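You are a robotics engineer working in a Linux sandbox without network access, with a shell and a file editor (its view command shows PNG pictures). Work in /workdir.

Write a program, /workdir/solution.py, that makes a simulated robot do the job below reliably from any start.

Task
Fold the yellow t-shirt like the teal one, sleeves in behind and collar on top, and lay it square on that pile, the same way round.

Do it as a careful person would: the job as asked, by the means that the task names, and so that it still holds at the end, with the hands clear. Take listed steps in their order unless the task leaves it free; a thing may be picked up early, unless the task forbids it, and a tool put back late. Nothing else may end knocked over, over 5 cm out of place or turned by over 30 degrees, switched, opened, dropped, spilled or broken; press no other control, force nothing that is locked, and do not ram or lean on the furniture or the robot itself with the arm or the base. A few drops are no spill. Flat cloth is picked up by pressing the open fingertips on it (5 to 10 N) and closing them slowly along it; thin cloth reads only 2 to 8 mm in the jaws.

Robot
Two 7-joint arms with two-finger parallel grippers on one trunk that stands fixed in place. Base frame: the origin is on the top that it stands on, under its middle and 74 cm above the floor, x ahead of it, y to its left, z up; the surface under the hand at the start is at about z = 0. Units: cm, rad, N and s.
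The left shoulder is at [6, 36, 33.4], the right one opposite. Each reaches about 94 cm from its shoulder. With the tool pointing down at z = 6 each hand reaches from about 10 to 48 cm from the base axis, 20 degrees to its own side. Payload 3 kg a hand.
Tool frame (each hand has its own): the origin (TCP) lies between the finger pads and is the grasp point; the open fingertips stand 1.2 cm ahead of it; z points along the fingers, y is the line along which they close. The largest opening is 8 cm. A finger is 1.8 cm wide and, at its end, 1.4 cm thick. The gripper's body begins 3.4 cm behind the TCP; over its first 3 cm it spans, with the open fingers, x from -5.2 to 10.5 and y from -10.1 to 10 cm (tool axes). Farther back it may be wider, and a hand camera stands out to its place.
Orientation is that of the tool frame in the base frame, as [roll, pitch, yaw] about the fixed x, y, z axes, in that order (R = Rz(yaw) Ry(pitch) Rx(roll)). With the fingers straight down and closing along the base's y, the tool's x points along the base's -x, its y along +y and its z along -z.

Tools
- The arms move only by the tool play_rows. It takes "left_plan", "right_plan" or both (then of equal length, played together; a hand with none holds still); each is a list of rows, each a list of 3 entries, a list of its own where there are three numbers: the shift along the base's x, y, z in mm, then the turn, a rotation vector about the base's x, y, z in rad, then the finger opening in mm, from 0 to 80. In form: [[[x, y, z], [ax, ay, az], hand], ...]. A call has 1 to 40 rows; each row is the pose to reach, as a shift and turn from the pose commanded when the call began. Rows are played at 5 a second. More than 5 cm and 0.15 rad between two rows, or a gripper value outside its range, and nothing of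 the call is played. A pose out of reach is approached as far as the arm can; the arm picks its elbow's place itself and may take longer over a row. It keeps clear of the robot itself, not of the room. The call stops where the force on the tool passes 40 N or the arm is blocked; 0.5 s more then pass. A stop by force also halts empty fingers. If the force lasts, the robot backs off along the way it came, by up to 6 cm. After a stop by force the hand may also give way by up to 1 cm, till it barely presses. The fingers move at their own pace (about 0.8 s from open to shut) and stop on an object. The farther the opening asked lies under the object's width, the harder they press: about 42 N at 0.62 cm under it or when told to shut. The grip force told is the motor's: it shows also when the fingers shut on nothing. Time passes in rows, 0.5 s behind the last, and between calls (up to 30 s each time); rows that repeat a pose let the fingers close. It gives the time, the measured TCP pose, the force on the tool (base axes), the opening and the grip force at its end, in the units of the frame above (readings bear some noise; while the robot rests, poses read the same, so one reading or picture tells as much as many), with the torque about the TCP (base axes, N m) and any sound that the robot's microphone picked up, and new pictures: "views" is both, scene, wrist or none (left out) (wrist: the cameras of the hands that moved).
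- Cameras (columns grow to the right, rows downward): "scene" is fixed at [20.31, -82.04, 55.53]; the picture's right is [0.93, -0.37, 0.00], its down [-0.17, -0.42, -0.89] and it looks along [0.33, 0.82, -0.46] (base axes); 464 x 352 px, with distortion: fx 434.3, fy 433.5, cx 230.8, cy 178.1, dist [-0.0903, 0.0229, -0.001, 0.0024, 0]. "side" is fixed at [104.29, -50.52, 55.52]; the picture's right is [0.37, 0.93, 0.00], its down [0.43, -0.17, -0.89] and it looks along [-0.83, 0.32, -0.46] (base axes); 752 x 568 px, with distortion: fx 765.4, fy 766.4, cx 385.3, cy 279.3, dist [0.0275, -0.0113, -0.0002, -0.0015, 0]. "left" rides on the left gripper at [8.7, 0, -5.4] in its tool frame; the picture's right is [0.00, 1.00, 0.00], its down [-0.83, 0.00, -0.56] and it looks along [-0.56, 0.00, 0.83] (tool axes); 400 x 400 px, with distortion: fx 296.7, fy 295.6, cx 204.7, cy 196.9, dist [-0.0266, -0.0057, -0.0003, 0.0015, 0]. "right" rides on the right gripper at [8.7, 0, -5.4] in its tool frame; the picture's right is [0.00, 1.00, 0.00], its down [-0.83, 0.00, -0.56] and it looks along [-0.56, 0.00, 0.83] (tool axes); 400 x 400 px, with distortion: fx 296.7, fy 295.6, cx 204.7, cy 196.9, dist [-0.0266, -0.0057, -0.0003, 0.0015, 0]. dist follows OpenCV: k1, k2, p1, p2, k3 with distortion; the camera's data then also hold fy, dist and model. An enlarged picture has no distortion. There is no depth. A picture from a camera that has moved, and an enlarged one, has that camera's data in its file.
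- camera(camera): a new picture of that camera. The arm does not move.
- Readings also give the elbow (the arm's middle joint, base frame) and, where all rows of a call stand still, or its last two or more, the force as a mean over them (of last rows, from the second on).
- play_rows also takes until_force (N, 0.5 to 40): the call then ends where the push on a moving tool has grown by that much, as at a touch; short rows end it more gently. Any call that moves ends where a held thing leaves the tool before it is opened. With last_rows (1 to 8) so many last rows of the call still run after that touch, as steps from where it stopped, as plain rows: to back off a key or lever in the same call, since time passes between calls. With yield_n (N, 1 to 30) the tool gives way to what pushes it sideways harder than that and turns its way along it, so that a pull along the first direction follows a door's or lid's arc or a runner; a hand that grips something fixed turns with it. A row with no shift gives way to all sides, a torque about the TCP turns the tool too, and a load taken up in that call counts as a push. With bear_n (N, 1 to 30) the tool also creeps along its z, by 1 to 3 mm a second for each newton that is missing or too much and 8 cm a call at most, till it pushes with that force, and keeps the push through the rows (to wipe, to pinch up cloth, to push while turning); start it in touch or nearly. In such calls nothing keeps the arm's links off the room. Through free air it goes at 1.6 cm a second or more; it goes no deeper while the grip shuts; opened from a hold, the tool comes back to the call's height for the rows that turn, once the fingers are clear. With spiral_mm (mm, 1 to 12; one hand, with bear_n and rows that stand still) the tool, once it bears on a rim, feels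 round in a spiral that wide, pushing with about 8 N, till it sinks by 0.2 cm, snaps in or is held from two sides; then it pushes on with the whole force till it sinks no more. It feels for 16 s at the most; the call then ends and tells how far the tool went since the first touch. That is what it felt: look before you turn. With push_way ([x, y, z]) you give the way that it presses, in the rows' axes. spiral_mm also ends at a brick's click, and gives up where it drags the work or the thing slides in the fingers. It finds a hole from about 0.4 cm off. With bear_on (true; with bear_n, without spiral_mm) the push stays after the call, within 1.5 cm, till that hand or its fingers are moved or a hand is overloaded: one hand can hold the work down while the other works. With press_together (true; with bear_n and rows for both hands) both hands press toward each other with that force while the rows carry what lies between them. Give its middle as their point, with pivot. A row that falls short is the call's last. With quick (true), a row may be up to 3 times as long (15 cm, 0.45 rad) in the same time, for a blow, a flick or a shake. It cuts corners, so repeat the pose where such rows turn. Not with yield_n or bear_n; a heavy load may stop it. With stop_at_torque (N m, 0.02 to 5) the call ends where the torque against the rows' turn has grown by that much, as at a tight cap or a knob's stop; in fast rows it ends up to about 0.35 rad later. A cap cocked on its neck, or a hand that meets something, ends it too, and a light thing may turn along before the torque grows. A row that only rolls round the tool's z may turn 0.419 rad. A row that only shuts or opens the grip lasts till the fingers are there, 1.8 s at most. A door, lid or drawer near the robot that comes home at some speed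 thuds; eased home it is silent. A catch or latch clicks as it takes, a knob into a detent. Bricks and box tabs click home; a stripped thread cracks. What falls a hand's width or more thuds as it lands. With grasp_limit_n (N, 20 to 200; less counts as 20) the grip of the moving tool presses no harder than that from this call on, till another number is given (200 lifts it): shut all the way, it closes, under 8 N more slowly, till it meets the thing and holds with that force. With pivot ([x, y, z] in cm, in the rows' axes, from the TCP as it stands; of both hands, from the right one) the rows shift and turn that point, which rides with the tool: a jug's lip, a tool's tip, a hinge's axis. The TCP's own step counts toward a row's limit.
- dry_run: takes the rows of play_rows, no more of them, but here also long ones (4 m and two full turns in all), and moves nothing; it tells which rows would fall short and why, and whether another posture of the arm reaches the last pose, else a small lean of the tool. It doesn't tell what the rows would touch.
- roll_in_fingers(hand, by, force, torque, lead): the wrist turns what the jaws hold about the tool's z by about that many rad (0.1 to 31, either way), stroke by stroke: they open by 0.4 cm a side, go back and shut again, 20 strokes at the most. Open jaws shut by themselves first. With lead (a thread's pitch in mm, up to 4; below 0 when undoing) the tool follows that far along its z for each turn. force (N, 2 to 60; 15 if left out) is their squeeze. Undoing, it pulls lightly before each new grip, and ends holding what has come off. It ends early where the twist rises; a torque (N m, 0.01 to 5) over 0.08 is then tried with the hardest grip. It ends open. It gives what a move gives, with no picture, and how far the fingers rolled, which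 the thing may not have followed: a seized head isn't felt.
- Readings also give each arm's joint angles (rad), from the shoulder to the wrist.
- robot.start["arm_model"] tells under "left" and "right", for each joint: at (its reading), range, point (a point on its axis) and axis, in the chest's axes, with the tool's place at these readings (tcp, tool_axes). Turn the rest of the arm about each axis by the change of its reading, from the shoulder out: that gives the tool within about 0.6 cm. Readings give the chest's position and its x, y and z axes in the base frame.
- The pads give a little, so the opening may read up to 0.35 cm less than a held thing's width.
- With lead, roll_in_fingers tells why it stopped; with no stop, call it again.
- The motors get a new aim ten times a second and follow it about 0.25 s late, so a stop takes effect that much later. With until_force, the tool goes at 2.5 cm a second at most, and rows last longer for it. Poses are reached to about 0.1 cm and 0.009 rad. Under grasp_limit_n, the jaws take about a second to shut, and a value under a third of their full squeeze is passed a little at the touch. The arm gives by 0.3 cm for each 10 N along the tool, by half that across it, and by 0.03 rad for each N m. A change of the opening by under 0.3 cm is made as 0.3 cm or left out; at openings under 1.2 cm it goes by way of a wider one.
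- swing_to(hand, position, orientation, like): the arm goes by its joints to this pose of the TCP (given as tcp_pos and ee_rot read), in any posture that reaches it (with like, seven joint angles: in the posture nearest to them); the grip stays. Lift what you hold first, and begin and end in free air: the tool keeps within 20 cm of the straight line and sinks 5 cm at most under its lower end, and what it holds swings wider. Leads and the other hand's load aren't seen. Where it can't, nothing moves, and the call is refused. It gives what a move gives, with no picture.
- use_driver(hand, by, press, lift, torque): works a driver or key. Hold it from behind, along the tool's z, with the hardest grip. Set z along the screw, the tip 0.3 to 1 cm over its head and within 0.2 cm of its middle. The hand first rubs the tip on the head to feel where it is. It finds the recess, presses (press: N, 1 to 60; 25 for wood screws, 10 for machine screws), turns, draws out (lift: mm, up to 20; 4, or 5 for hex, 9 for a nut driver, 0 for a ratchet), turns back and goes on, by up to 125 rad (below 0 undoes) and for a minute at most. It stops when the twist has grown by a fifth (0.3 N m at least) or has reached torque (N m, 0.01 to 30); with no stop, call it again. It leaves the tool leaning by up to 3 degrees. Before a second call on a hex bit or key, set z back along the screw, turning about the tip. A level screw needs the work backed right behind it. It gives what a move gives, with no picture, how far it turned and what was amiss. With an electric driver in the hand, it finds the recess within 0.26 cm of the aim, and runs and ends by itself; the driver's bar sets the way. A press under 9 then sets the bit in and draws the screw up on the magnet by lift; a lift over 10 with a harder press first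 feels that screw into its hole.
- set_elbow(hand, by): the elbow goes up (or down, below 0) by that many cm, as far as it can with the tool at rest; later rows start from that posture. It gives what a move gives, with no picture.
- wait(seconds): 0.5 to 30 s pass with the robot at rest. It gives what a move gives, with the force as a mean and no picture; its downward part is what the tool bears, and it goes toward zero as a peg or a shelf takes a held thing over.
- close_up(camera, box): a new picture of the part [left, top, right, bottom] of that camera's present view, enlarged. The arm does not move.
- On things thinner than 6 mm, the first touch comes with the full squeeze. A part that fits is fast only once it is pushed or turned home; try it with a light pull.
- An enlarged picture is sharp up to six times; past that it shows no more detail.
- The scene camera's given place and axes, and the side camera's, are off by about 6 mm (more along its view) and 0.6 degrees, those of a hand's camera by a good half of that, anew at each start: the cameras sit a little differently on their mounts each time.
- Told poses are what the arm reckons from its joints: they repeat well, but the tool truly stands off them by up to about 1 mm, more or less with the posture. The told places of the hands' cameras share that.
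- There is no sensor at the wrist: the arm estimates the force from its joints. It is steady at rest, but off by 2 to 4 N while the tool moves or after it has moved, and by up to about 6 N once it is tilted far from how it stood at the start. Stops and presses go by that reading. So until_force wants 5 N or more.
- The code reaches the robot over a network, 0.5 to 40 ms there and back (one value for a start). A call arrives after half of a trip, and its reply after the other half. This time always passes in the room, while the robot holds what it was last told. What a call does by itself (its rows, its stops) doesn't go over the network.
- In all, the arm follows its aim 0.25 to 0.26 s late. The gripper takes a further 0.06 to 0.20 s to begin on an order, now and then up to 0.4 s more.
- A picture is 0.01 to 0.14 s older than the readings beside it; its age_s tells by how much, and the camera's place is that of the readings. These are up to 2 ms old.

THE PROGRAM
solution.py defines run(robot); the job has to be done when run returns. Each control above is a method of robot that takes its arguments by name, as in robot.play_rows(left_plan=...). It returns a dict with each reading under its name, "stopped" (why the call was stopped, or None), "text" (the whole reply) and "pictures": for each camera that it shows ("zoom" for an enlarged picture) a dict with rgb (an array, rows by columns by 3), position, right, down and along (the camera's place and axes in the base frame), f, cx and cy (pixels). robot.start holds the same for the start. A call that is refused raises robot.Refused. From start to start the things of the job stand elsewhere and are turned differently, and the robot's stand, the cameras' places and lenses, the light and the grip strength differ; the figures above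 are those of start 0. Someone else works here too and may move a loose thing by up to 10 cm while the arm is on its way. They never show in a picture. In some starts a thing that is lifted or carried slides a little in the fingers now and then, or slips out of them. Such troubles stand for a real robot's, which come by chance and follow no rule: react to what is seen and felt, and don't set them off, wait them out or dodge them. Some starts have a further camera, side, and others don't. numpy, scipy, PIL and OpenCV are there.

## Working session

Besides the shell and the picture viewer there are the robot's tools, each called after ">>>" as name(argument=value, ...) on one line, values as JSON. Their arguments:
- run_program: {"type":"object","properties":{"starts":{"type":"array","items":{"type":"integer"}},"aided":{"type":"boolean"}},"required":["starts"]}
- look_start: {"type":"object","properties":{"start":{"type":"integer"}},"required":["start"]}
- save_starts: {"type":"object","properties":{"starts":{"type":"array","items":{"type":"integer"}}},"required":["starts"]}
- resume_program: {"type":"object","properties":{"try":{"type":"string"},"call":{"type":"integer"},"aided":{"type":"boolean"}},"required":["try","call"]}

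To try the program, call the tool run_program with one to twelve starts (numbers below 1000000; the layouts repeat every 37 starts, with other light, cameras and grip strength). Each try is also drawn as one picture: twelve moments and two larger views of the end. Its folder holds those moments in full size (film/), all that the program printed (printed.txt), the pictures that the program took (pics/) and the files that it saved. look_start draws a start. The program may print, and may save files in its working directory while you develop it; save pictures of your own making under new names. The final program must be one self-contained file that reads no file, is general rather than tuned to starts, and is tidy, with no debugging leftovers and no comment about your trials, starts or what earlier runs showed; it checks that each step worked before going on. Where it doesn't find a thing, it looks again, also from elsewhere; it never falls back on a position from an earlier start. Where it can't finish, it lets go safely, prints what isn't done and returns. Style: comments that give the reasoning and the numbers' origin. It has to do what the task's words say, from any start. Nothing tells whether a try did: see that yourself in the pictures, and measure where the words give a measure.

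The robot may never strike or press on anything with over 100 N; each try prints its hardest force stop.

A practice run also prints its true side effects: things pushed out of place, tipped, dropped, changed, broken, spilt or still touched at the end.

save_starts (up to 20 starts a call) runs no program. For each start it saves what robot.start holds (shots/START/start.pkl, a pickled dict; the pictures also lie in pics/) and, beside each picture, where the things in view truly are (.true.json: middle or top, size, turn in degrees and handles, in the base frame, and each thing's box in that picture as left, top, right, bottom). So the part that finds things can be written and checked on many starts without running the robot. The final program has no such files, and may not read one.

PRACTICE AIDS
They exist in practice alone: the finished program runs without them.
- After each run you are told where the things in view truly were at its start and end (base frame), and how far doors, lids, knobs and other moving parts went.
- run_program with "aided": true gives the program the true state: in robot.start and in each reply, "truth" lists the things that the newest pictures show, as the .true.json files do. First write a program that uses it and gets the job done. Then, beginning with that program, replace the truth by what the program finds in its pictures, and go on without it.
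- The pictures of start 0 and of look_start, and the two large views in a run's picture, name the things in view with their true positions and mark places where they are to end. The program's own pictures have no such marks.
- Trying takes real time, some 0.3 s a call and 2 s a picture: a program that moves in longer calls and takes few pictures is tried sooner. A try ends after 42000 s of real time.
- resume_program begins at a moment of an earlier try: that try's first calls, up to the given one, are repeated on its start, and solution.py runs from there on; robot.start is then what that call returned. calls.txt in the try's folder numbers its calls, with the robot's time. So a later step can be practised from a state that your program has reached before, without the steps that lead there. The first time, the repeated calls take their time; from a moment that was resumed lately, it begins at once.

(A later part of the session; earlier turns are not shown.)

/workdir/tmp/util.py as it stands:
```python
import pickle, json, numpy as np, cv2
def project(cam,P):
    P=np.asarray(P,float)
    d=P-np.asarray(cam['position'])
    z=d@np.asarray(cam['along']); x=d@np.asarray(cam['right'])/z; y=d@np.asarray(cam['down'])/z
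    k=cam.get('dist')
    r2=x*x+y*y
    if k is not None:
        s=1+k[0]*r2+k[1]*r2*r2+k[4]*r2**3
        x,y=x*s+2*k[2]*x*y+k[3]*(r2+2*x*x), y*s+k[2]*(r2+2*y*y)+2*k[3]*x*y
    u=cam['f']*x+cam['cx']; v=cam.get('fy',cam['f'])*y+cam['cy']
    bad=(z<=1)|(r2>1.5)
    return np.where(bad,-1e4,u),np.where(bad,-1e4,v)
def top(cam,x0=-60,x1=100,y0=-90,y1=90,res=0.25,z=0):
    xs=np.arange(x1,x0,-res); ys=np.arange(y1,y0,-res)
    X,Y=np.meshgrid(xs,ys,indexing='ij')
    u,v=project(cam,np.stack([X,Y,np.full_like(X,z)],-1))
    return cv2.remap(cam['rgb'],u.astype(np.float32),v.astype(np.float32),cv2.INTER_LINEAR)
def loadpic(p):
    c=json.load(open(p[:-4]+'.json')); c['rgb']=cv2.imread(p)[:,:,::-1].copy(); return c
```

```bash
cd /workdir && cat dev/g_job.py dev/x17.py
```

```text
LAST_FRESH_START = 800
TIME_LIMIT = 1200
Option = collections.namedtuple('Option', 'grips pinches tracks site cost')


class Job(Worker):
    def __init__(self, robot):
        super().__init__(robot)
        self.stage, self.centre, self.heading, self.berth = 'open', None, 0.0, None
        self.home = self.waiting = self.seat = None
        self.lays, self.tried = [], collections.Counter()
        self.shakes = []

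    def survey(self):
        for x, y, z in ((33, 24, 72), (24, 36, 70), (42, 24, 64)):
            self.swing({h: camera_pose(np.array([x, y * SIDE[h], z]), [x + 7, y * SIDE[h]]) for h in HANDS})
            pics = [self.picture(h) for h in HANDS]
            LOG.truth(LOG.last, 'SURVEY')
            if not self.room:
                for k, h in enumerate(HANDS):
                    gains = colour_gains(pics[k], np.pad(patch(range(16), SIDE[h] * np.arange(9, 23)), ((0, 0), (0, 1))))
                    pics[k], self.gains[h] = balanced(pics[k], gains), gains * self.gains[h]
                LOG('gains', *self.gains.values())
                flaw, pile = min((find_pile([pic], (35, 28 * SIDE[h])) for h, pic in zip(HANDS, pics)), key=lambda f: f[0])
                if flaw > 0.6:
                    continue
                self.room, self.home, self.waiting = Room(*find_table(pics), pile), pile, pile
                LOG('room', flaw, self.room.edges, pile.origin, round(np.degrees(pile.angle)))
            shape = max((Shape(pics, (35, y), self.cloth_height) for y in (-20, 25)), key=lambda s: s.area)
            if shape.area > 100:
                self.centre = shape.points.mean(0)
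                return shape
        raise Lost('the yellow shirt was not found' if self.room else 'the pile was not found')

    def make_room(self, shape):
        rated = []
        for room in waiting_rooms(self.room):
            if room is self.room or shape.inside(way_of(self.home, room.pile)).max() < 0:
                room.docks = find_docks(room, self.home)
                cost = sum(least_cost(room, kind) for kind in ('side', 'hem', 'shoulders')) + np.mean([least_cost(room, 'wide', [h]) for h in HANDS])
                cost -= 5 * (self.home.local(room.pile.origin)[0] * FORCE.get(START, 0) > 1)
                LOG('waiting', self.home.local(room.pile.origin), cost)
                rated.append((cost + 0.5 * (room is not self.room), room))
                if cost < 7.5:
                    break
        self.room = min(rated, key=lambda r: r[0])[1]
        self.waiting, self.room.pile = self.room.pile, self.home
        if self.waiting is not self.home:
            self.move_bare_pile(self.waiting)

    def cloth_height(self, xy):
        if self.stage in ('landed', 'home'):
            return np.full(xy.shape[:-1], PILE_TOP + 1.3)
        return self.room.height(xy) + dict(strip=1.0, packet=1.7).get(self.stage, 0.5)

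    def see_shirt(self):
        for _ in range(2):
            pics = (self.watch_pile if self.stage in ('landed', 'home') else self.look)(self.centre)
            LOG.truth(LOG.last, 'LOOK ' + self.stage)
            if self.stage not in ('landed', 'home'):
                self.see_pile(pics, self.room.pile, beyond=2)
            shape = Shape(pics, self.centre, self.cloth_height)
            if shape.area < 100:
                return self.survey()
            before, self.centre = self.centre, shape.points.mean(0)
            if length(self.centre - before) < 15:
                break
        LOG('area', round(shape.area), 'print', shape.printed)
        return shape

    def inset(self, usual):
        return usual + 0.4 * min(self.empty_pinches, 3)

    def carry_plan(self, grips, pinches, tracks, cost, note, twist_cost):
        tracks = carried(grips, tracks)
        cost += 0.3 * worry(self.room.off_robot(swept({h: track[1:5] for h, track in tracks.items()})).min())
        cost += 0.003 * length(tracks['left'][4] - tracks['left'][1])
        return Plan(self.room, facing(tracks), pinches, cost, note, twist_cost=twist_cost)

    def lay_plans(self, options):
        options = [o for o in options if direction(o.grips['left'] - o.grips['right'])[1] > -0.75
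                   and min(self.room.footing(o.grips[h][:2]) for h in o.pinches) > 0.7]
        options.sort(key=lambda o: o.site.total + o.cost + min(reach_cost(o.grips) / 2, 5))
        return [self.carry_plan(grips, pinches, {h: self.room.over_pile(site.frame(track)) for h, track in tracks.items()}, site.cost + cost, site, 0.4)
                for grips, pinches, tracks, site, cost in options[:30]]

    def shake_out(self, shape, spot, heading, part, side=0):
        plans = []
        for holder in self.holding or HANDS:
            sleeve_hand = OTHER[holder] if part == 'hem' else holder
            later = least_cost(self.room, 'wide', [sleeve_hand])
            if side:
                later += least_cost(self.room, 'shoulders', [holder if side > 0 else OTHER[holder]])
            for site in sites(self.room, 'cone', holder)[:6]:
                high, low = site.frame(site.lay.tracks[holder][:2])
                middle = [middle_yaw(holder, xy) for xy in (spot, high)]
                h0, h1 = middle + wrap(np.array([heading, site.frame.angle + np.pi]) - middle)
                track = [(*spot, h0), (*(spot + 0.15 * (high - spot))[:2], max(24, spot[2]), h0), (*(spot + high)[:2] / 2, 50, (h0 + h1) / 2),
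                         (*high[:2], 55, h1), (*low, h1)]
                plans.append(Plan(self.room, {holder: track}, {} if self.holding else {holder: AT_TIP}, site.cost + later, (site.frame, sleeve_hand),
                                  (0,) if self.holding else TWISTS[:5] + (np.pi,)))
        stops, (frame, sleeve_hand) = self.take(shape, plans)
        self.stage, self.centre = 'open', frame([0, 15])
        self.shakes = [part] if self.lays else self.shakes + [part]
        self.lays, self.tried = [], collections.Counter(held=part == 'held')
        self.lift(*stops)

        holder, = self.holding
        held = self.arms.now(holder)[:3]
        shape = Shape(self.watch(OTHER[holder], frame([0, 6]), 40), frame([0, 6]), self.cloth_height)
        LOG.truth(LOG.last, 'WATCH cone')
        points = shape.grid.xy[shape.depth > self.inset(1.0)]
        points = points[(length(points - frame([0, 4])) < 20) & (self.room.footing(points) > 1)]
        if not len(points):
            self.put_down()
            raise Setback('the trailing tip is out of reach')
        grips = {holder: held, OTHER[holder]: self.room.spot(points[length(points - held[:2]).argmax()])}
        stops, site = self.take(shape, self.lay_plans(Option(grips, {OTHER[holder]: AT_SEAM}, site.lay.tracks, site, 0) for site in sites(self.room, 'wide', sleeve_hand)))
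        LOG('WIDE', site.frame.origin, round(np.degrees(site.frame.angle)), site.frame.sign, 'sleeve hand', sleeve_hand, 'laycost', site.lay.cost)
        self.centre = site.frame([0, -15])
        self.carry_and_lay(stops, feel=2.0)

    def shoulder_grip(self, shape, top, x):
        return self.room.spot(top([x, np.clip(shape.extent(top, 1, [x], 1)[0], -5.5, -1) - self.inset(1.3)]))

    def lay_on_side(self, shape, tops, corners):
        options = []
        for flaw, collar, hem in find_flat_sides(shape, corners) if shape.area > 1150 and shape.printed > 15 else ():
            grips = self.shoulder_grip(shape, collar, SHOULDER[0]), self.room.spot(hem([HEM_FOLD[0], -43 + self.inset(1.4)]))
            chord = length((grips[0] - grips[1])[:2])
            LOG('  side', collar.sign, 'flaw', flaw, 'chord', chord, 'inside', shape.inside(grips[0][:2]))
            if shape.inside(grips[0][:2]) > 0.8 and (flaw < 0.33 and abs(chord - CHORD) < 1.3 or 'hem' in self.lays):
                flaw += 0.25 * all(top.sign != collar.sign for _, top in tops)
                options += [Option(pair(hand, *grips), {hand: AT_SEAM, OTHER[hand]: AT_OPEN_HEM}, pair(hand, *side_tracks(site.lay.drag, chord + STRETCH)), site, 2 * flaw)
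                            for hand in HANDS for site in sites(self.room, 'side', hand) if site.frame.sign != collar.sign]
        stops, site = self.take(shape, self.lay_plans(options))
        self.berth, self.centre, self.heading, self.stage = site.frame, site.frame([-3, -20]), site.frame.angle, 'side'
        self.lays.append('side')
        LOG('SIDE berth', site.frame([0, -21.5]), round(np.degrees(site.frame.angle)), site.frame.sign, 'drag', site.lay.drag, 'last True')
        self.carry_and_lay(stops)

    def end_options(self, kind, grips, span, up):
        return [Option(pair(hand, *grips[::1 if up else -1]), dict.fromkeys(HANDS, AT_CORNER if kind == 'hem' else AT_SEAM),
                       pair(hand, *end_tracks(kind, (span + STRETCH) / 2, site.lay.drag)), site, 0)
                for hand in HANDS for site in sites(self.room, kind, hand)]

    def lay_by_end(self, shape, kind, options, feel):
        limit = least_cost(self.room, kind) + (9 if self.lays else 1.2 + len(self.shakes))
        plans = self.lay_plans(options)
        LOG('  limit', kind, limit, min([plan.cost for plan in plans] + [99])) if plans else None
        stops, site = self.take(shape, [plan for plan in plans if plan.cost < limit])
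        self.centre = site.frame([0, -21])
        self.lays.append(kind)
        LOG('END LAY', kind, self.centre, round(np.degrees(site.frame.angle)), 'drag', site.lay.drag)
        self.carry_and_lay(stops, feel, sweep=kind == 'hem')

    def lay_by_hem(self, shape, tops, corners):
        options, up = [], shape.printed > 15
        for a, b in itertools.permutations(corners, 2) if self.lays[-1:] != ['hem'] or not up else ():
            frame = Frame(b.apex, bearing(a.apex - b.apex) + np.pi / 2)
            if 27.5 < length(a.apex - b.apex) < 35 and all(frame.axes[1] @ sum(c.edges) > 0.7 and abs(c.edges @ frame.axes[0]).max() > 0.92 for c in (a, b)):
                grips = [self.room.spot(c.apex + self.inset(1.3) * sum(c.edges)) for c in (a, b)]
                options += self.end_options('hem', grips, 2 * (HALF_OUTLINE[10, 0] - self.inset(1.3)), up)
        self.lay_by_end(shape, 'hem', options, 0.8)

    def lay_by_shoulders(self, shape, tops, corners):
        options = []
        for _, top in tops[:1] if self.lays[-1:] != ['shoulders'] else ():
            top = Frame(top.origin, top.angle)
            xs = np.arange(11, 7, -0.5)
            seam = np.interp(xs, *HALF_OUTLINE[:8].T)
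            flat = [xs[(shape.inside(top(np.c_[way * (xs + 1), seam - 1.8])) > 0.3) & (shape.extent(top, 1, way * xs, 1) < seam + 2.5)] * way for way in (1, -1)]
            LOG('  shoulders', [x[:1] for x in flat], 'up', face_up(shape, top))
            if all(len(x) for x in flat):
                grips = [self.shoulder_grip(shape, top, x[0]) for x in flat]
                options += self.end_options('shoulders', grips, length((grips[0] - grips[1])[:2]), face_up(shape, top))
        self.lay_by_end(shape, 'shoulders', options, 0)

    def open_out(self, shape):
        tops = find_tops(shape)
        corners = [c for c in shape.corners() if c.flaw < 0.8 and shape.area > 480 and all(length(c.apex - top(CUFF)) > 11 for _, top in tops)]
        LOG('tops', [(round(f, 2), t.sign) for f, t in tops], 'corners', [(round(float(c.flaw), 2), c.apex.round(1).tolist()) for c in shape.corners()[:4]])
        for lay in (self.lay_on_side, self.lay_by_hem, self.lay_by_shoulders) if len(self.lays) < 4 and 'side' not in self.lays else ():
            attempt = lay.__name__, len(self.lays)
            if self.tried[attempt] < 3:
                self.tried[attempt] += 1
                try:
                    return lay(shape, tops, corners)
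                except NoWay as why:
                    LOG('NoWay', lay.__name__, why)
        lobes = shape.lobes(self.room)
        if not self.shakes:
            lobes = sorted((lobe for lobe in lobes[1:] if lobe[0] > 0.8 * lobes[1][0]), key=lambda lobe: length(lobe[1] - lobes[0][1])) + lobes
        if 'side' in self.lays:
            lobes.sort(key=lambda lobe: -lobe[1] @ unit(self.heading))
        grips = [(top(CUFF), bearing(top([0, -25]) - top(CUFF)), 'cuff', top.sign * (1 if face_up(shape, top) else -1)) for flaw, top in tops if flaw < 0.37]
        grips += [(c.apex + self.inset(1.3) * sum(c.edges), bearing(sum(c.edges)), 'hem', 0) for c in corners]
        grips += [(spot + self.inset(0) * unit(heading), heading, f'lobe {k}', 0) for k, (_, spot, heading) in enumerate(lobes)]
        grips = [grip for grip in grips if self.room.footing(grip[0]) > 1.2]
        grips.sort(key=lambda grip: self.shakes[1:][-3:].count(grip[2]) + (not self.lays and length(self.let_go - grip[0]).min() < 7))
        skip = self.tried['shake'] // 2 % max(len(grips), 1)
        self.tried['shake'] += 1
        for spot, heading, part, side in (grips[skip:] + grips[:skip])[:4]:
            try:
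                LOG('CONE', spot, part, side)
                return self.shake_out(shape, self.room.spot(spot), heading, part, side)
            except NoWay:
                if self.holding:
                    raise
        raise Setback('no part of the shirt is in reach')

    def fold(self, shape, tracks, pinch, stage, sweep):
        tracks = [with_sweep(track, np.append(sweep, 0)) for track in tracks]
        stops, _ = self.take(shape, [Plan(self.room, facing(pair(hand, *tracks)), dict.fromkeys(HANDS, pinch), twist_cost=FOLD_TWIST_COST) for hand in HANDS])
        self.stage = stage
        self.lift(*at_speed(stops[:-1], 15))
        self.release(HANDS, stops[-1] if any(sweep) else None)

    def fold_far_side(self, shape):
        far = [top for flaw, top in find_tops(shape) if top.sign != self.berth.sign and flaw < 0.45]
        if not far or face_up(shape, far[0]):
            return False
        flaw, frame = fit(shape, FLAT_SIDE, far[0])
        neck = frame([frame.local(far[0].origin)[0], 0])
        frame = Frame(neck, bearing(neck - frame([0, -43])), frame.sign)
        ys = np.arange(-39, -5, 3)
        near = -shape.extent(frame, 0, ys, -1) - fold_line(ys)
        bottom = shape.extent(frame, 1, np.arange(-5, 14, 3), -1) + 43.3
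        side = shape.extent(frame, 0, ys[:7], 1) - 16.5
        cuff = shape.tip(far[0](CUFF), frame.axes[0] + 0.25 * frame.axes[1], 3.5, self.room, self.inset(0.9))
        hem = shape.tip(frame(HEM_CORNER), frame.axes[0] - frame.axes[1], 6, self.room, self.inset(1.0))
        worst = abs(np.r_[near, bottom, side]).max()
        LOG('half-laid flaw', flaw, 'worst', worst, 'near', near.round(1), 'bottom', bottom.round(1), 'far', side.round(1))
        if cuff is None or hem is None or worst > 2.0:
            return False
        tracks = []
        for spot, excess, line, end_z in ((cuff, near[-4:].mean(), FOLDS[1], 3.5), (hem, near[:4].mean(), FOLDS[0], 3.0)):
            (x, y), z = frame.local(spot), self.room.spot(spot)[2]
            tracks.append(frame(arc((x, y), (2 * (line + 0.5 - 0.5 * excess) - x - 0.5 * (z - 1.5), y), z, end_z)))
        self.centre, self.heading = frame([0, -21]), frame.angle
        self.fold(shape, tracks, AT_SEAM, 'strip', np.zeros(2))
        return True

    def fold_in_half(self, shape):
        frame = squared(shape, self.heading)
        frame = Frame(frame([0, shape.extent(frame, 1, [0], 1)[0] + 1.3]), frame.angle)
        flaw, collar = fit(shape, COLLAR, frame)
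        ys = np.arange(-40, -5, 3)
        edges = np.array([way * shape.extent(frame, 0, ys, way) for way in (1, -1)])
        bottom = shape.extent(frame, 1, (1, -1) * (edges[:, 0] - 1.8), -1)
        LOG('strip collar', flaw, frame.local(collar.origin), wrap(collar.angle - frame.angle), 'edges', edges.round(1), 'bottom', bottom)
        if flaw > 0.4 or abs(frame.local(collar.origin)[0]) > 2 or abs(edges - fold_line(ys)).max() > 2.5 or abs(bottom + 43).max() > 4:
            return False
        tracks = []
        for way, edge, y in zip((1, -1), edges[:, 0], bottom + self.inset(1.1)):
            track = arc((way * (edge - self.inset(0.8)), y), (way * (edges[:, 0].mean() - 0.8), -50.3 - y), 1.5, 4.2)
            tracks.append(frame(track + np.outer([0, 1, 1, 1, 0.6], [way * SPREAD, 0, 0])))
        self.centre = frame([0, -11])
        self.fold(shape, tracks, AT_STRIP, 'packet', 3.5 * frame.axes[1])
        return True

    def packet_grips(self, shape, frame, size):
        y = shape.extent(frame, 1, [-6, 6], -1).mean() + self.inset(1.6)
        xs = np.array([shape.extent(frame, 0, [y + 1], way)[0] - way * self.inset(1.3) for way in (1, -1)])
        grips = pair(corner_hand(self.room), *(self.room.spot(frame([x, y])) for x in xs))
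        return grips, -xs - np.sign(xs) * SPREAD / 2, size[1] / 2 - y

    def transfer(self, shape):
        frame, size = measure_packet(shape, self.heading)
        if abs(size - [2 * FOLDS[1], 21]).max() > 3.5 or shape.printed > 1.5 or self.room.off_pile(frame.origin) < 5:
            return False
        grips, xs, hang = self.packet_grips(shape, frame, size)
        dock = best_dock(self.room, shape.outline, grips, 9)[1]
        if self.tried['docking'] < (1 if dock is self.room.pile else 2):
            self.tried['docking'] += 1
            self.move_bare_pile(dock)
            return True
        stops, _ = self.take(shape, [self.carry_plan(grips, dict.fromkeys(HANDS, AT_PACKET), landing(self.room, xs, hang), 0, None, CARRY_TWIST_COST)])
        LOG('TRANSFER')
        self.stage, self.centre, self.heading = 'landed', self.room.pile.origin, self.room.pile.angle
        self.carry_and_lay(stops, speeds=(17, 14, 10))
        return True

    def check_landing(self, shape):
        pile = self.room.pile
        if untidiness(shape, pile) > (0.92 if self.arms.reading['time_s'] < LAST_FRESH_START / 2 else 1) or not face_up(shape, Frame(pile([0, PILE_HALF[1]]), pile.angle)):
            return False
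        packet = measure_packet(shape, pile.angle)[0]
        self.stage, self.seat = 'home', Frame(packet.local(pile.origin), pile.angle - packet.angle)
        return self.bring_home(shape)

    def bring_home(self, shape):
        packet = measure_packet(shape, self.room.pile.angle)[0]
        self.room.pile = Frame(packet(self.seat.origin), packet.angle + self.seat.angle)
        LOG('HOME', self.home.local(self.room.pile.origin), np.degrees(wrap(self.room.pile.angle - self.home.angle)), untidiness(shape, self.room.pile))
        if length(self.room.pile.origin - self.home.origin) < 2.5:
            self.stage = 'done' if untidiness(shape, self.room.pile) < 1.25 else 'open'
        else:
            self.push_pile(self.home, loaded=True)
            self.centre = self.room.pile.origin
        return True

    def late(self):
        return self.arms.reading['time_s'] > LAST_FRESH_START

    def put_down(self):
        for hand in list(self.holding):
            now = self.arms.now(hand)
            self.arms.move({hand: np.r_[self.centre, PILE_TOP + 4, now[3:]]})
        self.release(list(self.holding))

    def recover(self):
        self.holding = {h for h in self.holding if self.arms.width(h) > 0.08}
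        aloft = [h for h in self.holding if self.arms.now(h)[2] > 16 or self.room.inside_edge(self.arms.now(h)[:2]) < 0]
        keeper = max(aloft, key=lambda h: self.room.free(self.arms.now(h)[:2]), default=None)
        self.release([h for h in HANDS if h != keeper and (self.arms.grip[h] < 50 or self.arms.now(h)[2] < 12)])
        if keeper and not self.late() and not self.tried['held']:
            self.tried['held'] += 1
            now = self.arms.now(keeper)
            self.shake_out(None, now[:3], now[3], 'held')
        self.put_down()

    def step(self, shape):
        steps = dict(side=[self.fold_far_side], strip=[self.fold_in_half, self.fold_far_side], packet=[self.transfer, self.fold_in_half],
                     landed=[self.check_landing, self.transfer], home=[self.bring_home], open=[])
        self.tried[self.stage, len(self.lays)] += 1
        if self.tried[self.stage, len(self.lays)] < 7 and any(step(shape) for step in steps[self.stage]):
            return
        if self.stage == 'home':
            raise Lost('the pile could not be pushed back to its place')
        if self.late() and ('side' in self.lays or not self.lays):
            raise Lost('the shirt is not folded neatly on the pile, and there is no time to begin again')
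        self.stage = 'open'
        if length(self.room.pile.origin - self.waiting.origin) > 9 and self.tried['clearing'] < 2:
            self.tried['clearing'] += 1
            return self.push_pile(self.waiting, loaded=True)
        self.open_out(shape)

    def work(self):
        shape = self.survey()
        while self.stage != 'done':
            if self.arms.reading['time_s'] > TIME_LIMIT:
                raise Lost('time ran out before the shirt lay folded on the pile')
            try:
                if shape is None:
                    self.recover()
                elif not self.room.docks:
                    self.make_room(shape)
                    if self.waiting is self.home:
                        continue
                else:
                    self.step(shape)
                shape = self.stage == 'done' or self.see_shirt()
            except Setback as why:
                LOG('SETBACK', why)
                self.tried[self.stage, len(self.lays)] += isinstance(why, NoWay)
                shape = None

    def give_up(self):
        self.recover() if self.room else None
        for _ in range(3):
            if self.room and length(self.room.pile.origin - self.home.origin) > 3:
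                try:
                    self.push_pile(self.home, loaded=True)
                except Setback:
                    self.recover()

    def run(self):
        try:
            self.work()
            LOG('END done')
        except Lost as why:
            print('Not done:', why)
            LOG('END lost', why)
            self.tried['held'] += 1
            self.give_up()


class Done(Exception):
    pass


class Test(Job):
    def see_shirt(self):
        shape = Job.see_shirt(self)
        if time.time() - LOG.t0 > CAP - dict(open=1500, side=900, strip=600, packet=300).get(self.stage, -600):
            raise Done
        return shape

    def close_ups(self):
        for camera in ('scene', 'side'):
            try:
                pic = self.arms.robot.camera(camera=camera)['pictures'][camera]
                u, v = project(pic, np.append(self.room.pile.origin, 4.0))
                r = pic['f'] * 19 / length(np.append(self.room.pile.origin, 4.0) - pic['position'])
                rows, cols = pic['rgb'].shape[:2]
                self.arms.robot.close_up(camera=camera, box=[int(max(u - r, 0)), int(max(v - 0.75 * r, 0)), int(min(u + r, cols)), int(min(v + 0.75 * r, rows))])
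            except Exception as e:
                LOG('no', camera, str(e)[:50])

    def check_landing(self, shape):
        self.close_ups()
        return Job.check_landing(self, shape)


def run(robot):
    global CAP
    CAP = 135 * 60
    try:
        Test(robot).run()
    except Done:
        LOG('END capped')
    except Exception:
        import traceback
        LOG('FAILED', traceback.format_exc()[-900:])
```

```bash
cd /workdir && awk '/^m[0-9]+ t=/{t=$2} /^(CONE|WIDE|END LAY|SIDE|TRANSFER|SETBACK|END |FAILED|LANDED|REPINCH|HOME|PUSH |LIFT|NoWay|tops|area|   flat|  side|  shoulders|  limit|waiting|room)/{print t, $0}' runs/032_start355/log.txt | cut -c1-170; HALF=36 python tmp/watch.py 'LOOK (open|side)' 5 300 runs/032_start355
```

```text
t=4.7 room 0.21 [40.0, 40.0, 29.0, 67.0] [26.81, -45.0] 48
t=4.7 waiting [0.0, 0.0] 5.14
t=4.7 tops [] corners [(1.16, [40.1, -19.7]), (1.2, [33.7, -28.9]), (1.36, [56.8, -33.4]), (1.44, [54.1, -17.4])]
t=4.7 NoWay lay_on_side no place to take the cloth to
t=4.7 NoWay lay_by_hem no place to take the cloth to
t=4.7 NoWay lay_by_shoulders no place to take the cloth to
t=4.7 CONE [36.5, -30.5] lobe 0 0
t=59.5 WIDE [29.3, -27.99] 230 -1 sleeve hand right laycost 0.0
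t=78.6 area 962 print 11.56
t=78.6 tops [] corners [(0.25, [59.5, -21.7]), (0.45, [37.8, 1.2]), (1.54, [43.2, -44.3]), (1.83, [10.9, -13.8])]
t=78.6 NoWay lay_on_side no place to take the cloth to
t=78.6   limit hem 3.51 1.38
t=93.1 END LAY hem [35.06, -9.66] 340 drag 7
t=115.5 area 1261 print 0.0
t=115.5 tops [] corners [(0.22, [8.9, -18.2]), (0.54, [16.3, 11.4]), (1.49, [36.0, -30.1]), (1.74, [47.7, 11.3])]
t=115.5 NoWay lay_on_side no place to take the cloth to
t=115.5   limit hem 10.31 2.3
t=125.6 END LAY hem [34.87, -16.5] 150 drag 7
t=145.7 area 1239 print 35.75
t=145.7 tops [] corners [(0.36, [61.6, -16.9]), (0.69, [47.6, -43.1]), (0.77, [36.3, 5.5]), (1.54, [17.8, -37.4])]
t=145.7    flat? [61.63, -16.86] 0.32 -1.21 -3.09 0.3
t=145.7    flat? [61.63, -16.86] 0.32 -1.0 -3.0 0.29
t=145.7    flat? [61.63, -16.86] 0.34 -3.22 -3.42 0.34
t=145.7    flat? [47.58, -43.11] 0.38 -4.46 -0.99 -0.27
t=145.7    flat? [47.58, -43.11] 0.38 -4.06 -0.0 -0.26
t=145.7    flat? [47.58, -43.11] 0.79 3.35 -0.4 0.13
t=145.7    flat? [36.31, 5.52] 0.28 4.86 1.81 0.41
t=145.7    flat? [36.31, 5.52] 0.29 4.76 2.44 0.42
t=145.7    flat? [36.31, 5.52] 0.29 4.67 2.18 0.41
t=145.7    flat? [36.31, 5.52] 0.32 -0.6 -7.72 -0.61
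t=145.7 NoWay lay_on_side no place to take the cloth to
t=145.7 NoWay lay_by_hem no place to take the cloth to
t=145.7 NoWay lay_by_shoulders no place to take the cloth to
t=145.7 CONE [59.95, -17.4] hem 0
t=179.9 WIDE [31.3, -27.99] 230 -1 sleeve hand right laycost 0.0
t=197.2 area 922 print 0.0
t=197.2 tops [(0.17, -1)] corners [(0.62, [48.9, -43.9]), (0.69, [42.3, 4.6]), (1.26, [13.4, -11.6])]
t=197.2 NoWay lay_on_side no place to take the cloth to
t=197.2 NoWay lay_by_hem no place to take the cloth to
t=197.2   shoulders [array([11.]), array([-11.])] up False
t=197.2   limit shoulders 3.57 1.49
t=211.6 END LAY shoulders [28.27, -9.0] 150 drag 11
t=212.7 SETBACK stopped in row 3 (right hand): the held thing left the tool; the commanded pose is now the measured one
t=222.8 area 864 print 0.0
t=222.8 tops [] corners [(0.57, [52.3, -41.5]), (0.67, [46.9, 4.5]), (1.25, [16.4, -8.6])]
t=222.8 NoWay lay_on_side no place to take the cloth to
t=222.8 NoWay lay_by_hem no place to take the cloth to
t=222.8 NoWay lay_by_shoulders no place to take the cloth to
t=222.8 CONE [51.79, -39.35] hem 0
t=248.9 WIDE [29.36, -25.63] 240 1 sleeve hand left laycost 0.0
t=267.2 area 962 print 0.0
t=267.2 tops [(0.15, -1)] corners [(0.6, [34.0, 6.7]), (0.74, [49.6, -39.4]), (1.31, [6.9, -14.5])]
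t=267.2 NoWay lay_on_side no place to take the cloth to
t=267.2 NoWay lay_by_hem no place to take the cloth to
t=267.2   shoulders [array([11.]), array([-11.])] up False
t=267.2   limit shoulders 3.57 1.51
t=281.9 REPINCH ['right'] [0.0]
t=290.6 END LAY shoulders [28.27, -9.0] 150 drag 11
t=308.3 area 1153 print 38.25
t=308.3 tops [] corners [(0.23, [36.4, -34.1]), (0.89, [6.2, -14.4]), (1.08, [50.6, -9.5]), (1.55, [19.0, 11.6])]
t=308.3    flat? [36.38, -34.07] 0.26 -0.4 -3.02 0.15
t=308.3    flat? [36.38, -34.07] 0.26 -0.4 -3.02 0.15
t=308.3    flat? [36.38, -34.07] 0.51 2.01 -3.55 0.12
t=308.3 NoWay lay_on_side no place to take the cloth to
t=308.3 NoWay lay_by_hem no place to take the cloth to
t=308.3 NoWay lay_by_shoulders no place to take the cloth to
t=308.3 CONE [36.04, -32.27] hem 0
t=341.3 WIDE [29.3, -27.99] 230 -1 sleeve hand right laycost 0.0
t=360.1 area 842 print 34.69
t=360.1 END capped
```

View /workdir/tmp/a.png

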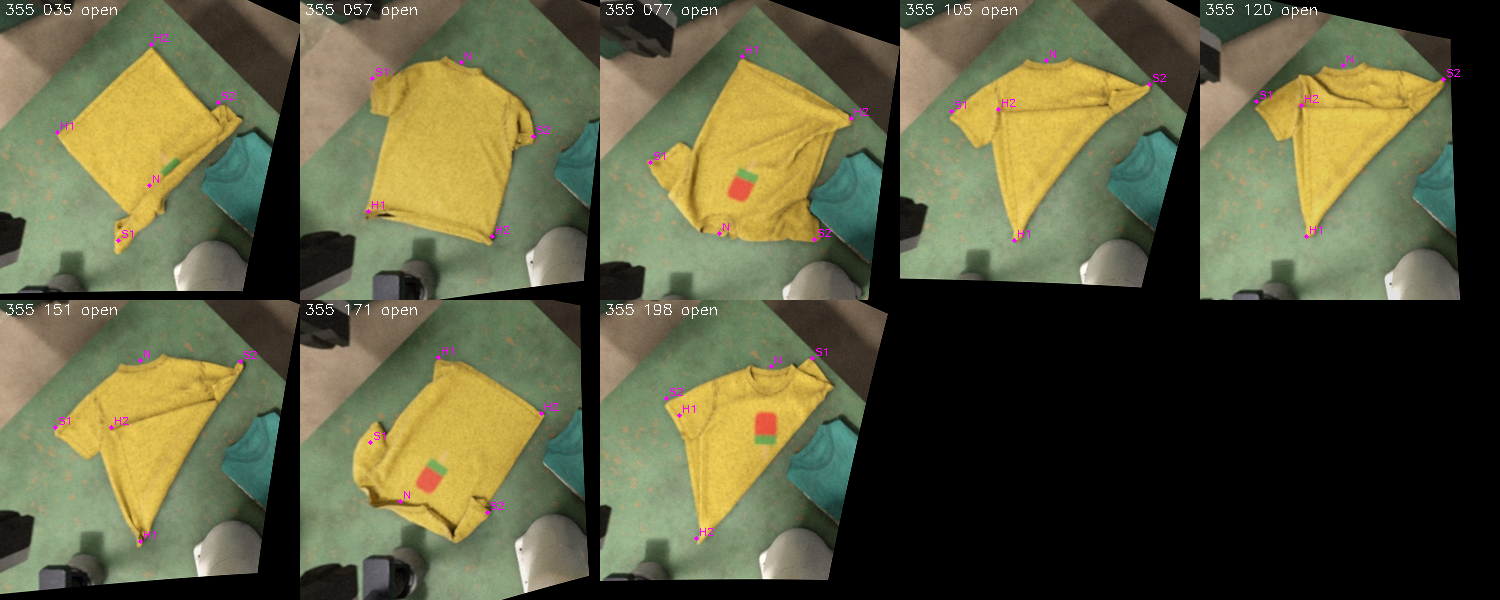

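```bash
cd /workdir && cat tmp/looks.py tmp/base.py tmp/t125.py; ls runs | awk -F_ '{print $1}' | uniq -c | tail -12
```

```text
import sys,re,ast,os,numpy as np,glob
sys.path.insert(0,'/workdir/tmp')
exec(open('/workdir/tmp/base.py').read())
import util
def looks(d,pat):
    d='/workdir/'+d
    L=open(d+'/log.txt').read().split('\n')
    g=[l for l in L if l.startswith('gains')][0]; gains=dict(zip(HANDS,[np.array(ast.literal_eval(x)) for x in re.findall(r'\[.*?\]',g)]))
    for i,l in enumerate(L):
        m=re.match(r'(.*) PICS (\d+)',l)
        if not m or not re.search(pat,m[1]): continue
        n=1 if re.search('PUSHED|landed|home|WATCH',m[1]) else 2
        pics=[balanced(util.loadpic(f),gains['left' if 'left' in f else 'right']) for j in range(n) for f in glob.glob(f'{d}/pics/{int(m[2])-j:03d}_*.png') if 'left' in f or 'right' in f]
        t=[x for x in [re.match(r'.* TRUTH (\[\[.*?\]\]) neck (\[.*?\]) open (\S+) top (\S+) corners (.*)',x) for x in L[i+1:i+4]] if x]
        truth=dict(own=np.array(ast.literal_eval(t[0][1])),neck=np.array(ast.literal_eval(t[0][2])),top=float(t[0][4]),corners=np.array(ast.literal_eval(t[0][5]))) if t else None
        yield m[1],m[2],pics,truth,L[i+1:i+12]
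import sys,pickle,numpy as np
sys.path.insert(0,'/workdir/tmp')
src=''.join(open(f'/workdir/dev/{f}.py').read() for f in ('a_core','b_arms','c_plan','d_shirt','e_see','f_moves','g_job'))
class L_:
    def __call__(s,*a): pass
LOG=L_()
exec(src)
LAY=pickle.load(open('/workdir/tmp/layouts.pkl','rb')); LAY[25].update(ways=LAY[26]['ways'],edges=LAY[26]['edges'])
def room_of(n,by=(0,0)):
    l=LAY[n]; e=l['edges'].copy()
    if n==21: e[2]=5
    elif l['pile'][1]<0: e[1]=120-e[3]
    else: e[2]=120-e[0]
    f=Frame(l['pile'][:2],l['collar'])
    return Room(l['ways'],e,Frame(f(by),f.angle))
exec(open('/workdir/tmp/base.py').read().replace('/workdir/dev/','/workdir/'+__import__('sys').argv[1]+'/'))
for n in (4,11,17,18,19,20,22,36):
    r=room_of(n); goal=Frame(r.pile([0,18]),r.pile.angle)
    pl=sorted(push_plans(r,goal,False),key=lambda p:p.cost)
    out=[]
    for p in pl[:2]:
        h=p.moving[0]; P=np.array([s[h] for s in p.stops]); sp,span=links(h,P)
        out.append(f"{p.cost:.1f} {h} lean {P[0,4:6].round(2)} yaw {P[0,3]:.1f} g{P[0,6]} span {span[:2].round(1)} own {p.costs[h][:,0,0].round(1)} meet {p.meeting.min():.2f}")
    print(n,r.pile.origin.round(1),round(np.degrees(r.pile.angle)),'\n    '+'\n    '.join(out))
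     12 019
     11 020
     12 021
     12 022
     12 023
     12 024
     12 027
     12 028
     12 029
     12 030
     12 031
     12 032
```

```bash
cd /workdir && sed -E 's/ e[0-9]+ / /g; s/real=[0-9]+ //' runs/032_start351/log.txt | awk '/packet size/{f=1} f' | head -60 | cut -c1-260; grep -E "^(room|waiting|docks|PUSH |SIDE)" runs/032_start351/log.txt
```

```text
packet size [17.18, 21.19] sides [8.5, 8.6, 8.3, 8.3, 8.5, 8.4] [-8.5, -8.5, -8.6, -8.5, -8.4, -8.5] ends [10.5, 10.3, 9.4, 9.5, 10.2, 10.2, 9.2] [-10.3, -10.5, -10.5, -10.5, -10.4, -10.1, -10.0]
m67 t=212.0 rows=swing l:[36.6, 45.5, 42.0, -0.5, -0.0, -0.0] F[1.3, -0.6, -1.0] w7.98 q[-0.3,-0.8,-0.0,2.5,-0.0,1.4,-0.8]  
m68 t=215.9 rows=swing r:[15.2, -59.7, 16.7, -2.3, 0.1, 0.5] F[2.6, 0.4, -0.5] w8.0 q[-1.3,-0.3,-0.1,2.8,0.2,1.1,0.8]  
   dry right stop 2 of 6 [14.3, -49.5, 2.0, -2.3, 0.1, 0.5] ["the arm would meet the robot's body; short by 0.3 cm and 0.0 rad"]
   dry right stop 2 of 6 [14.3, -49.5, 2.0, -2.3, 0.1, 0.5] ["the arm would meet the robot's body; short by 0.3 cm and 0.0 rad"]
   dry right stop 2 of 6 [14.3, -49.5, 2.0, -2.3, 0.1, 0.5] ["the arm would meet the robot's body; short by 0.3 cm and 0.0 rad"]
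   dry right stop 2 of 6 [14.3, -49.5, 2.0, -2.3, 0.1, 0.5] ["the arm would meet the robot's body; short by 0.3 cm and 0.0 rad"]
   dry right stop 2 of 6 [14.3, -49.5, 2.0, -2.3, 0.1, 0.5] ["the arm would meet the robot's body; short by 0.3 cm and 0.0 rad"]
   dry right stop 2 of 6 [14.3, -49.5, 2.0, -2.3, 0.1, 0.5] ["the arm would meet the robot's body; short by 0.3 cm and 0.0 rad"]
   dry right stop 2 of 6 [14.3, -49.5, 2.0, -2.3, 0.1, 0.5] ["the arm would meet the robot's body; short by 0.3 cm and 0.0 rad"]
   dry right stop 2 of 6 [14.3, -49.5, 2.0, -2.3, 0.1, 0.5] ["the arm would meet the robot's body; short by 0.3 cm and 0.0 rad"]
   dry right stop 2 of 6 [14.3, -49.5, 2.0, -2.3, 0.1, 0.5] ["the arm would meet the robot's body; short by 0.3 cm and 0.0 rad"]
   dry right stop 2 of 6 [14.3, -49.5, 2.0, -2.3, 0.1, 0.5] ["the arm would meet the robot's body; short by 0.3 cm and 0.0 rad"]
   dry right stop 2 of 6 [14.3, -49.5, 2.0, -2.3, 0.1, 0.5] ["the arm would meet the robot's body; short by 0.3 cm and 0.0 rad"]
m69 t=217.2 rows=swing r:[19.3, -59.7, 16.7, -2.3, 0.1, 0.5] F[2.4, -0.8, 0.5] w8.0 q[-1.0,-0.3,-0.2,2.8,0.2,1.1,0.9]  
   dry right stop 3 of 6 [16.4, -47.6, 2.0, -2.3, 0.1, 0.5] ["the arm would meet the robot's body; short by 3.2 cm and 0.0 rad"]
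   dry right stop 3 of 6 [16.4, -47.6, 2.0, -2.3, 0.1, 0.5] ["the arm would meet the robot's body; short by 3.2 cm and 0.0 rad"]
   dry right stop 3 of 6 [16.4, -47.6, 2.0, -2.3, 0.1, 0.5] ["the arm would meet the robot's body; short by 3.2 cm and 0.0 rad"]
   dry right stop 3 of 6 [16.4, -47.6, 2.0, -2.3, 0.1, 0.5] ["the arm would meet the robot's body; short by 3.2 cm and 0.0 rad"]
   dry right stop 3 of 6 [16.4, -47.6, 2.0, -2.3, 0.1, 0.5] ["the arm would meet the robot's body; short by 3.2 cm and 0.0 rad"]
   dry right stop 3 of 6 [16.4, -47.6, 2.0, -2.3, 0.1, 0.5] ["the arm would meet the robot's body; short by 3.2 cm and 0.0 rad"]
   dry right stop 3 of 6 [16.4, -47.6, 2.0, -2.3, 0.1, 0.5] ["the arm would meet the robot's body; short by 3.2 cm and 0.0 rad"]
   dry right stop 3 of 6 [16.4, -47.6, 2.0, -2.3, 0.1, 0.5] ["the arm would meet the robot's body; short by 3.2 cm and 0.0 rad"]
   dry right stop 3 of 6 [16.4, -47.6, 2.0, -2.3, 0.1, 0.5] ["the arm would meet the robot's body; short by 3.2 cm and 0.0 rad"]
   dry right stop 3 of 6 [16.4, -47.6, 2.0, -2.3, 0.1, 0.5] ["the arm would meet the robot's body; short by 3.2 cm and 0.0 rad"]
   dry right stop 3 of 6 [16.4, -47.6, 2.0, -2.3, 0.1, 0.5] ["the arm would meet the robot's body; short by 3.2 cm and 0.0 rad"]
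   dry right stop 3 of 6 [16.4, -47.6, 2.0, -2.3, 0.1, 0.5] ["the arm would meet the robot's body; short by 3.2 cm and 0.0 rad"]
   dry right stop 3 of 6 [16.4, -47.6, 2.0, -2.3, 0.1, 0.5] ["the arm would meet the robot's body; short by 3.2 cm and 0.0 rad"]
m70 t=219.3 rows=swing r:[3.2, -59.6, 16.7, -2.3, 0.1, 0.5] F[3.2, 1.7, -0.9] w8.0 q[-1.7,-0.3,0.0,2.9,0.0,1.1,0.6]  
   dry right stop 3 of 6 [16.4, -47.6, 2.0, -2.3, 0.1, 0.5] ["the arm would meet the robot's body; short by 3.0 cm and 0.0 rad"]
   dry right stop 3 of 6 [16.4, -47.6, 2.0, -2.3, 0.1, 0.5] ["the arm would meet the robot's body; short by 3.0 cm and 0.0 rad"]
   dry right stop 3 of 6 [16.4, -47.6, 2.0, -2.3, 0.1, 0.5] ["the arm would meet the robot's body; short by 3.0 cm and 0.0 rad"]
   dry right stop 3 of 6 [16.4, -47.6, 2.0, -2.3, 0.1, 0.5] ["the arm would meet the robot's body; short by 3.0 cm and 0.0 rad"]
m71 t=221.2 rows=swing r:[19.3, -59.7, 16.7, -2.3, 0.1, 0.5] F[0.5, -0.6, -0.1] w8.0 q[-1.0,-0.3,-0.2,2.8,0.2,1.1,0.9]  
   dry right stop 3 of 6 [16.4, -47.6, 2.0, -2.3, 0.1, 0.5] ["the arm would meet the robot's body; short by 3.2 cm and 0.0 rad"]
   dry right stop 3 of 6 [16.4, -47.6, 2.0, -2.3, 0.1, 0.5] ["the arm would meet the robot's body; short by 3.2 cm and 0.0 rad"]
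   dry right stop 3 of 6 [16.4, -47.6, 2.0, -2.3, 0.1, 0.5] ["the arm would meet the robot's body; short by 3.2 cm and 0.0 rad"]
   dry right stop 3 of 6 [16.4, -47.6, 2.0, -2.3, 0.1, 0.5] ["the arm would meet the robot's body; short by 3.2 cm and 0.0 rad"]
   dry right stop 3 of 6 [16.4, -47.6, 2.0, -2.3, 0.1, 0.5] ["the arm would meet the robot's body; short by 3.2 cm and 0.0 rad"]
   dry right stop 3 of 6 [16.4, -47.6, 2.0, -2.3, 0.1, 0.5] ["the arm would meet the robot's body; short by 3.2 cm and 0.0 rad"]
   dry right stop 3 of 6 [16.4, -47.6, 2.0, -2.3, 0.1, 0.5] ["the arm would meet the robot's body; short by 3.2 cm and 0.0 rad"]
m72 t=222.6 rows=swing r:[11.3, -59.7, 16.8, -2.3, 0.1, 0.5] F[2.4, -0.4, -0.1] w8.0 q[-1.4,-0.3,-0.1,2.9,0.2,1.1,0.8]  
   dry right stop 3 of 6 [16.4, -47.6, 2.0, -2.3, 0.1, 0.5] ["the arm would meet the robot's body; short by 3.0 cm and 0.0 rad"]
   dry right stop 3 of 6 [16.4, -47.6, 2.0, -2.3, 0.1, 0.5] ["the arm would meet the robot's body; short by 3.0 cm and 0.0 rad"]
   dry right stop 3 of 6 [16.4, -47.6, 2.0, -2.3, 0.1, 0.5] ["the arm would meet the robot's body; short by 3.0 cm and 0.0 rad"]
   dry right stop 3 of 6 [16.4, -47.6, 2.0, -2.3, 0.1, 0.5] ["the arm would meet the robot's body; short by 3.0 cm and 0.0 rad"]
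   dry right stop 3 of 6 [16.4, -47.6, 2.0, -2.3, 0.1, 0.5] ["the arm would meet the robot's body; short by 3.0 cm and 0.0 rad"]
   dry right stop 3 of 6 [16.4, -47.6, 2.0, -2.3, 0.1, 0.5] ["the arm would meet the robot's body; short by 3.0 cm and 0.0 rad"]
   dry right stop 3 of 6 [16.4, -47.6, 2.0, -2.3, 0.1, 0.5] ["the arm would meet the robot's body; short by 3.0 cm and 0.0 rad"]
   dry right stop 3 of 6 [16.4, -47.6, 2.0, -2.3, 0.1, 0.5] ["the arm would meet the robot's body; short by 3.0 cm and 0.0 rad"]
   dry right stop 3 of 6 [16.4, -47.6, 2.0, -2.3, 0.1, 0.5] ["the arm would meet the robot's body; short by 3.0 cm and 0.0 rad"]
   dry right stop 3 of 6 [16.4, -47.6, 2.0, -2.3, 0.1, 0.5] ["the arm would meet the robot's body; short by 3.0 cm and 0.0 rad"]
   dry right stop 3 of 6 [16.4, -47.6, 2.0, -2.3, 0.1, 0.5] ["the arm would meet the robot's body; short by 3.0 cm and 0.0 rad"]
   dry right stop 3 of 6 [16.4, -47.6, 2.0, -2.3, 0.1, 0.5] ["the arm would meet the robot's body; short by 3.0 cm and 0.0 rad"]
m73 t=224.1 rows=swing r:[7.3, -66.6, 16.7, -2.3, 0.1, 0.5] F[1.5, 0.9, 0.5] w8.0 q[-1.4,-0.1,-0.1,2.6,0.1,1.1,0.7]  
   dry right stop 3 of 6 [16.4, -47.6, 2.0, -2.3, 0.1, 0.5] ["the arm would meet the robot's body; short by 3.0 cm and 0.0 rad"]
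   dry right stop 3 of 6 [16.4, -47.6, 2.0, -2.3, 0.1, 0.5] ["the arm would meet the robot's body; short by 3.0 cm and 0.0 rad"]
   dry right stop 3 of 6 [16.4, -47.6, 2.0, -2.3, 0.1, 0.5] ["the arm would meet the robot's body; short by 3.0 cm and 0.0 rad"]
m74 t=225.7 rows=swing r:[19.3, -59.7, 16.7, -2.3, 0.1, 0.5] F[0.4, -1.0, 0.8] w8.0 q[-1.0,-0.3,-0.2,2.8,0.2,1.1,0.9]  
   dry right stop 2 of 6 [14.3, -49.5, 2.0, -2.3, 0.1, 0.5] ["the arm would meet the robot's body; short by 0.3 cm and 0.0 rad"]
room 0.09 [39.0, 22.0, 30.0, 68.0] [26.15, -44.32] 48
docks [(5.1, [0.0, 18.0]), (5.2, [-0.0, 21.0]), (5.3, [0.0, 24.0]), (5.4, [0.0, 27.0])]
waiting [0.0, 0.0] 4.41
SIDE berth [40.0, -2.0] 140 1 drag 4 last True
```

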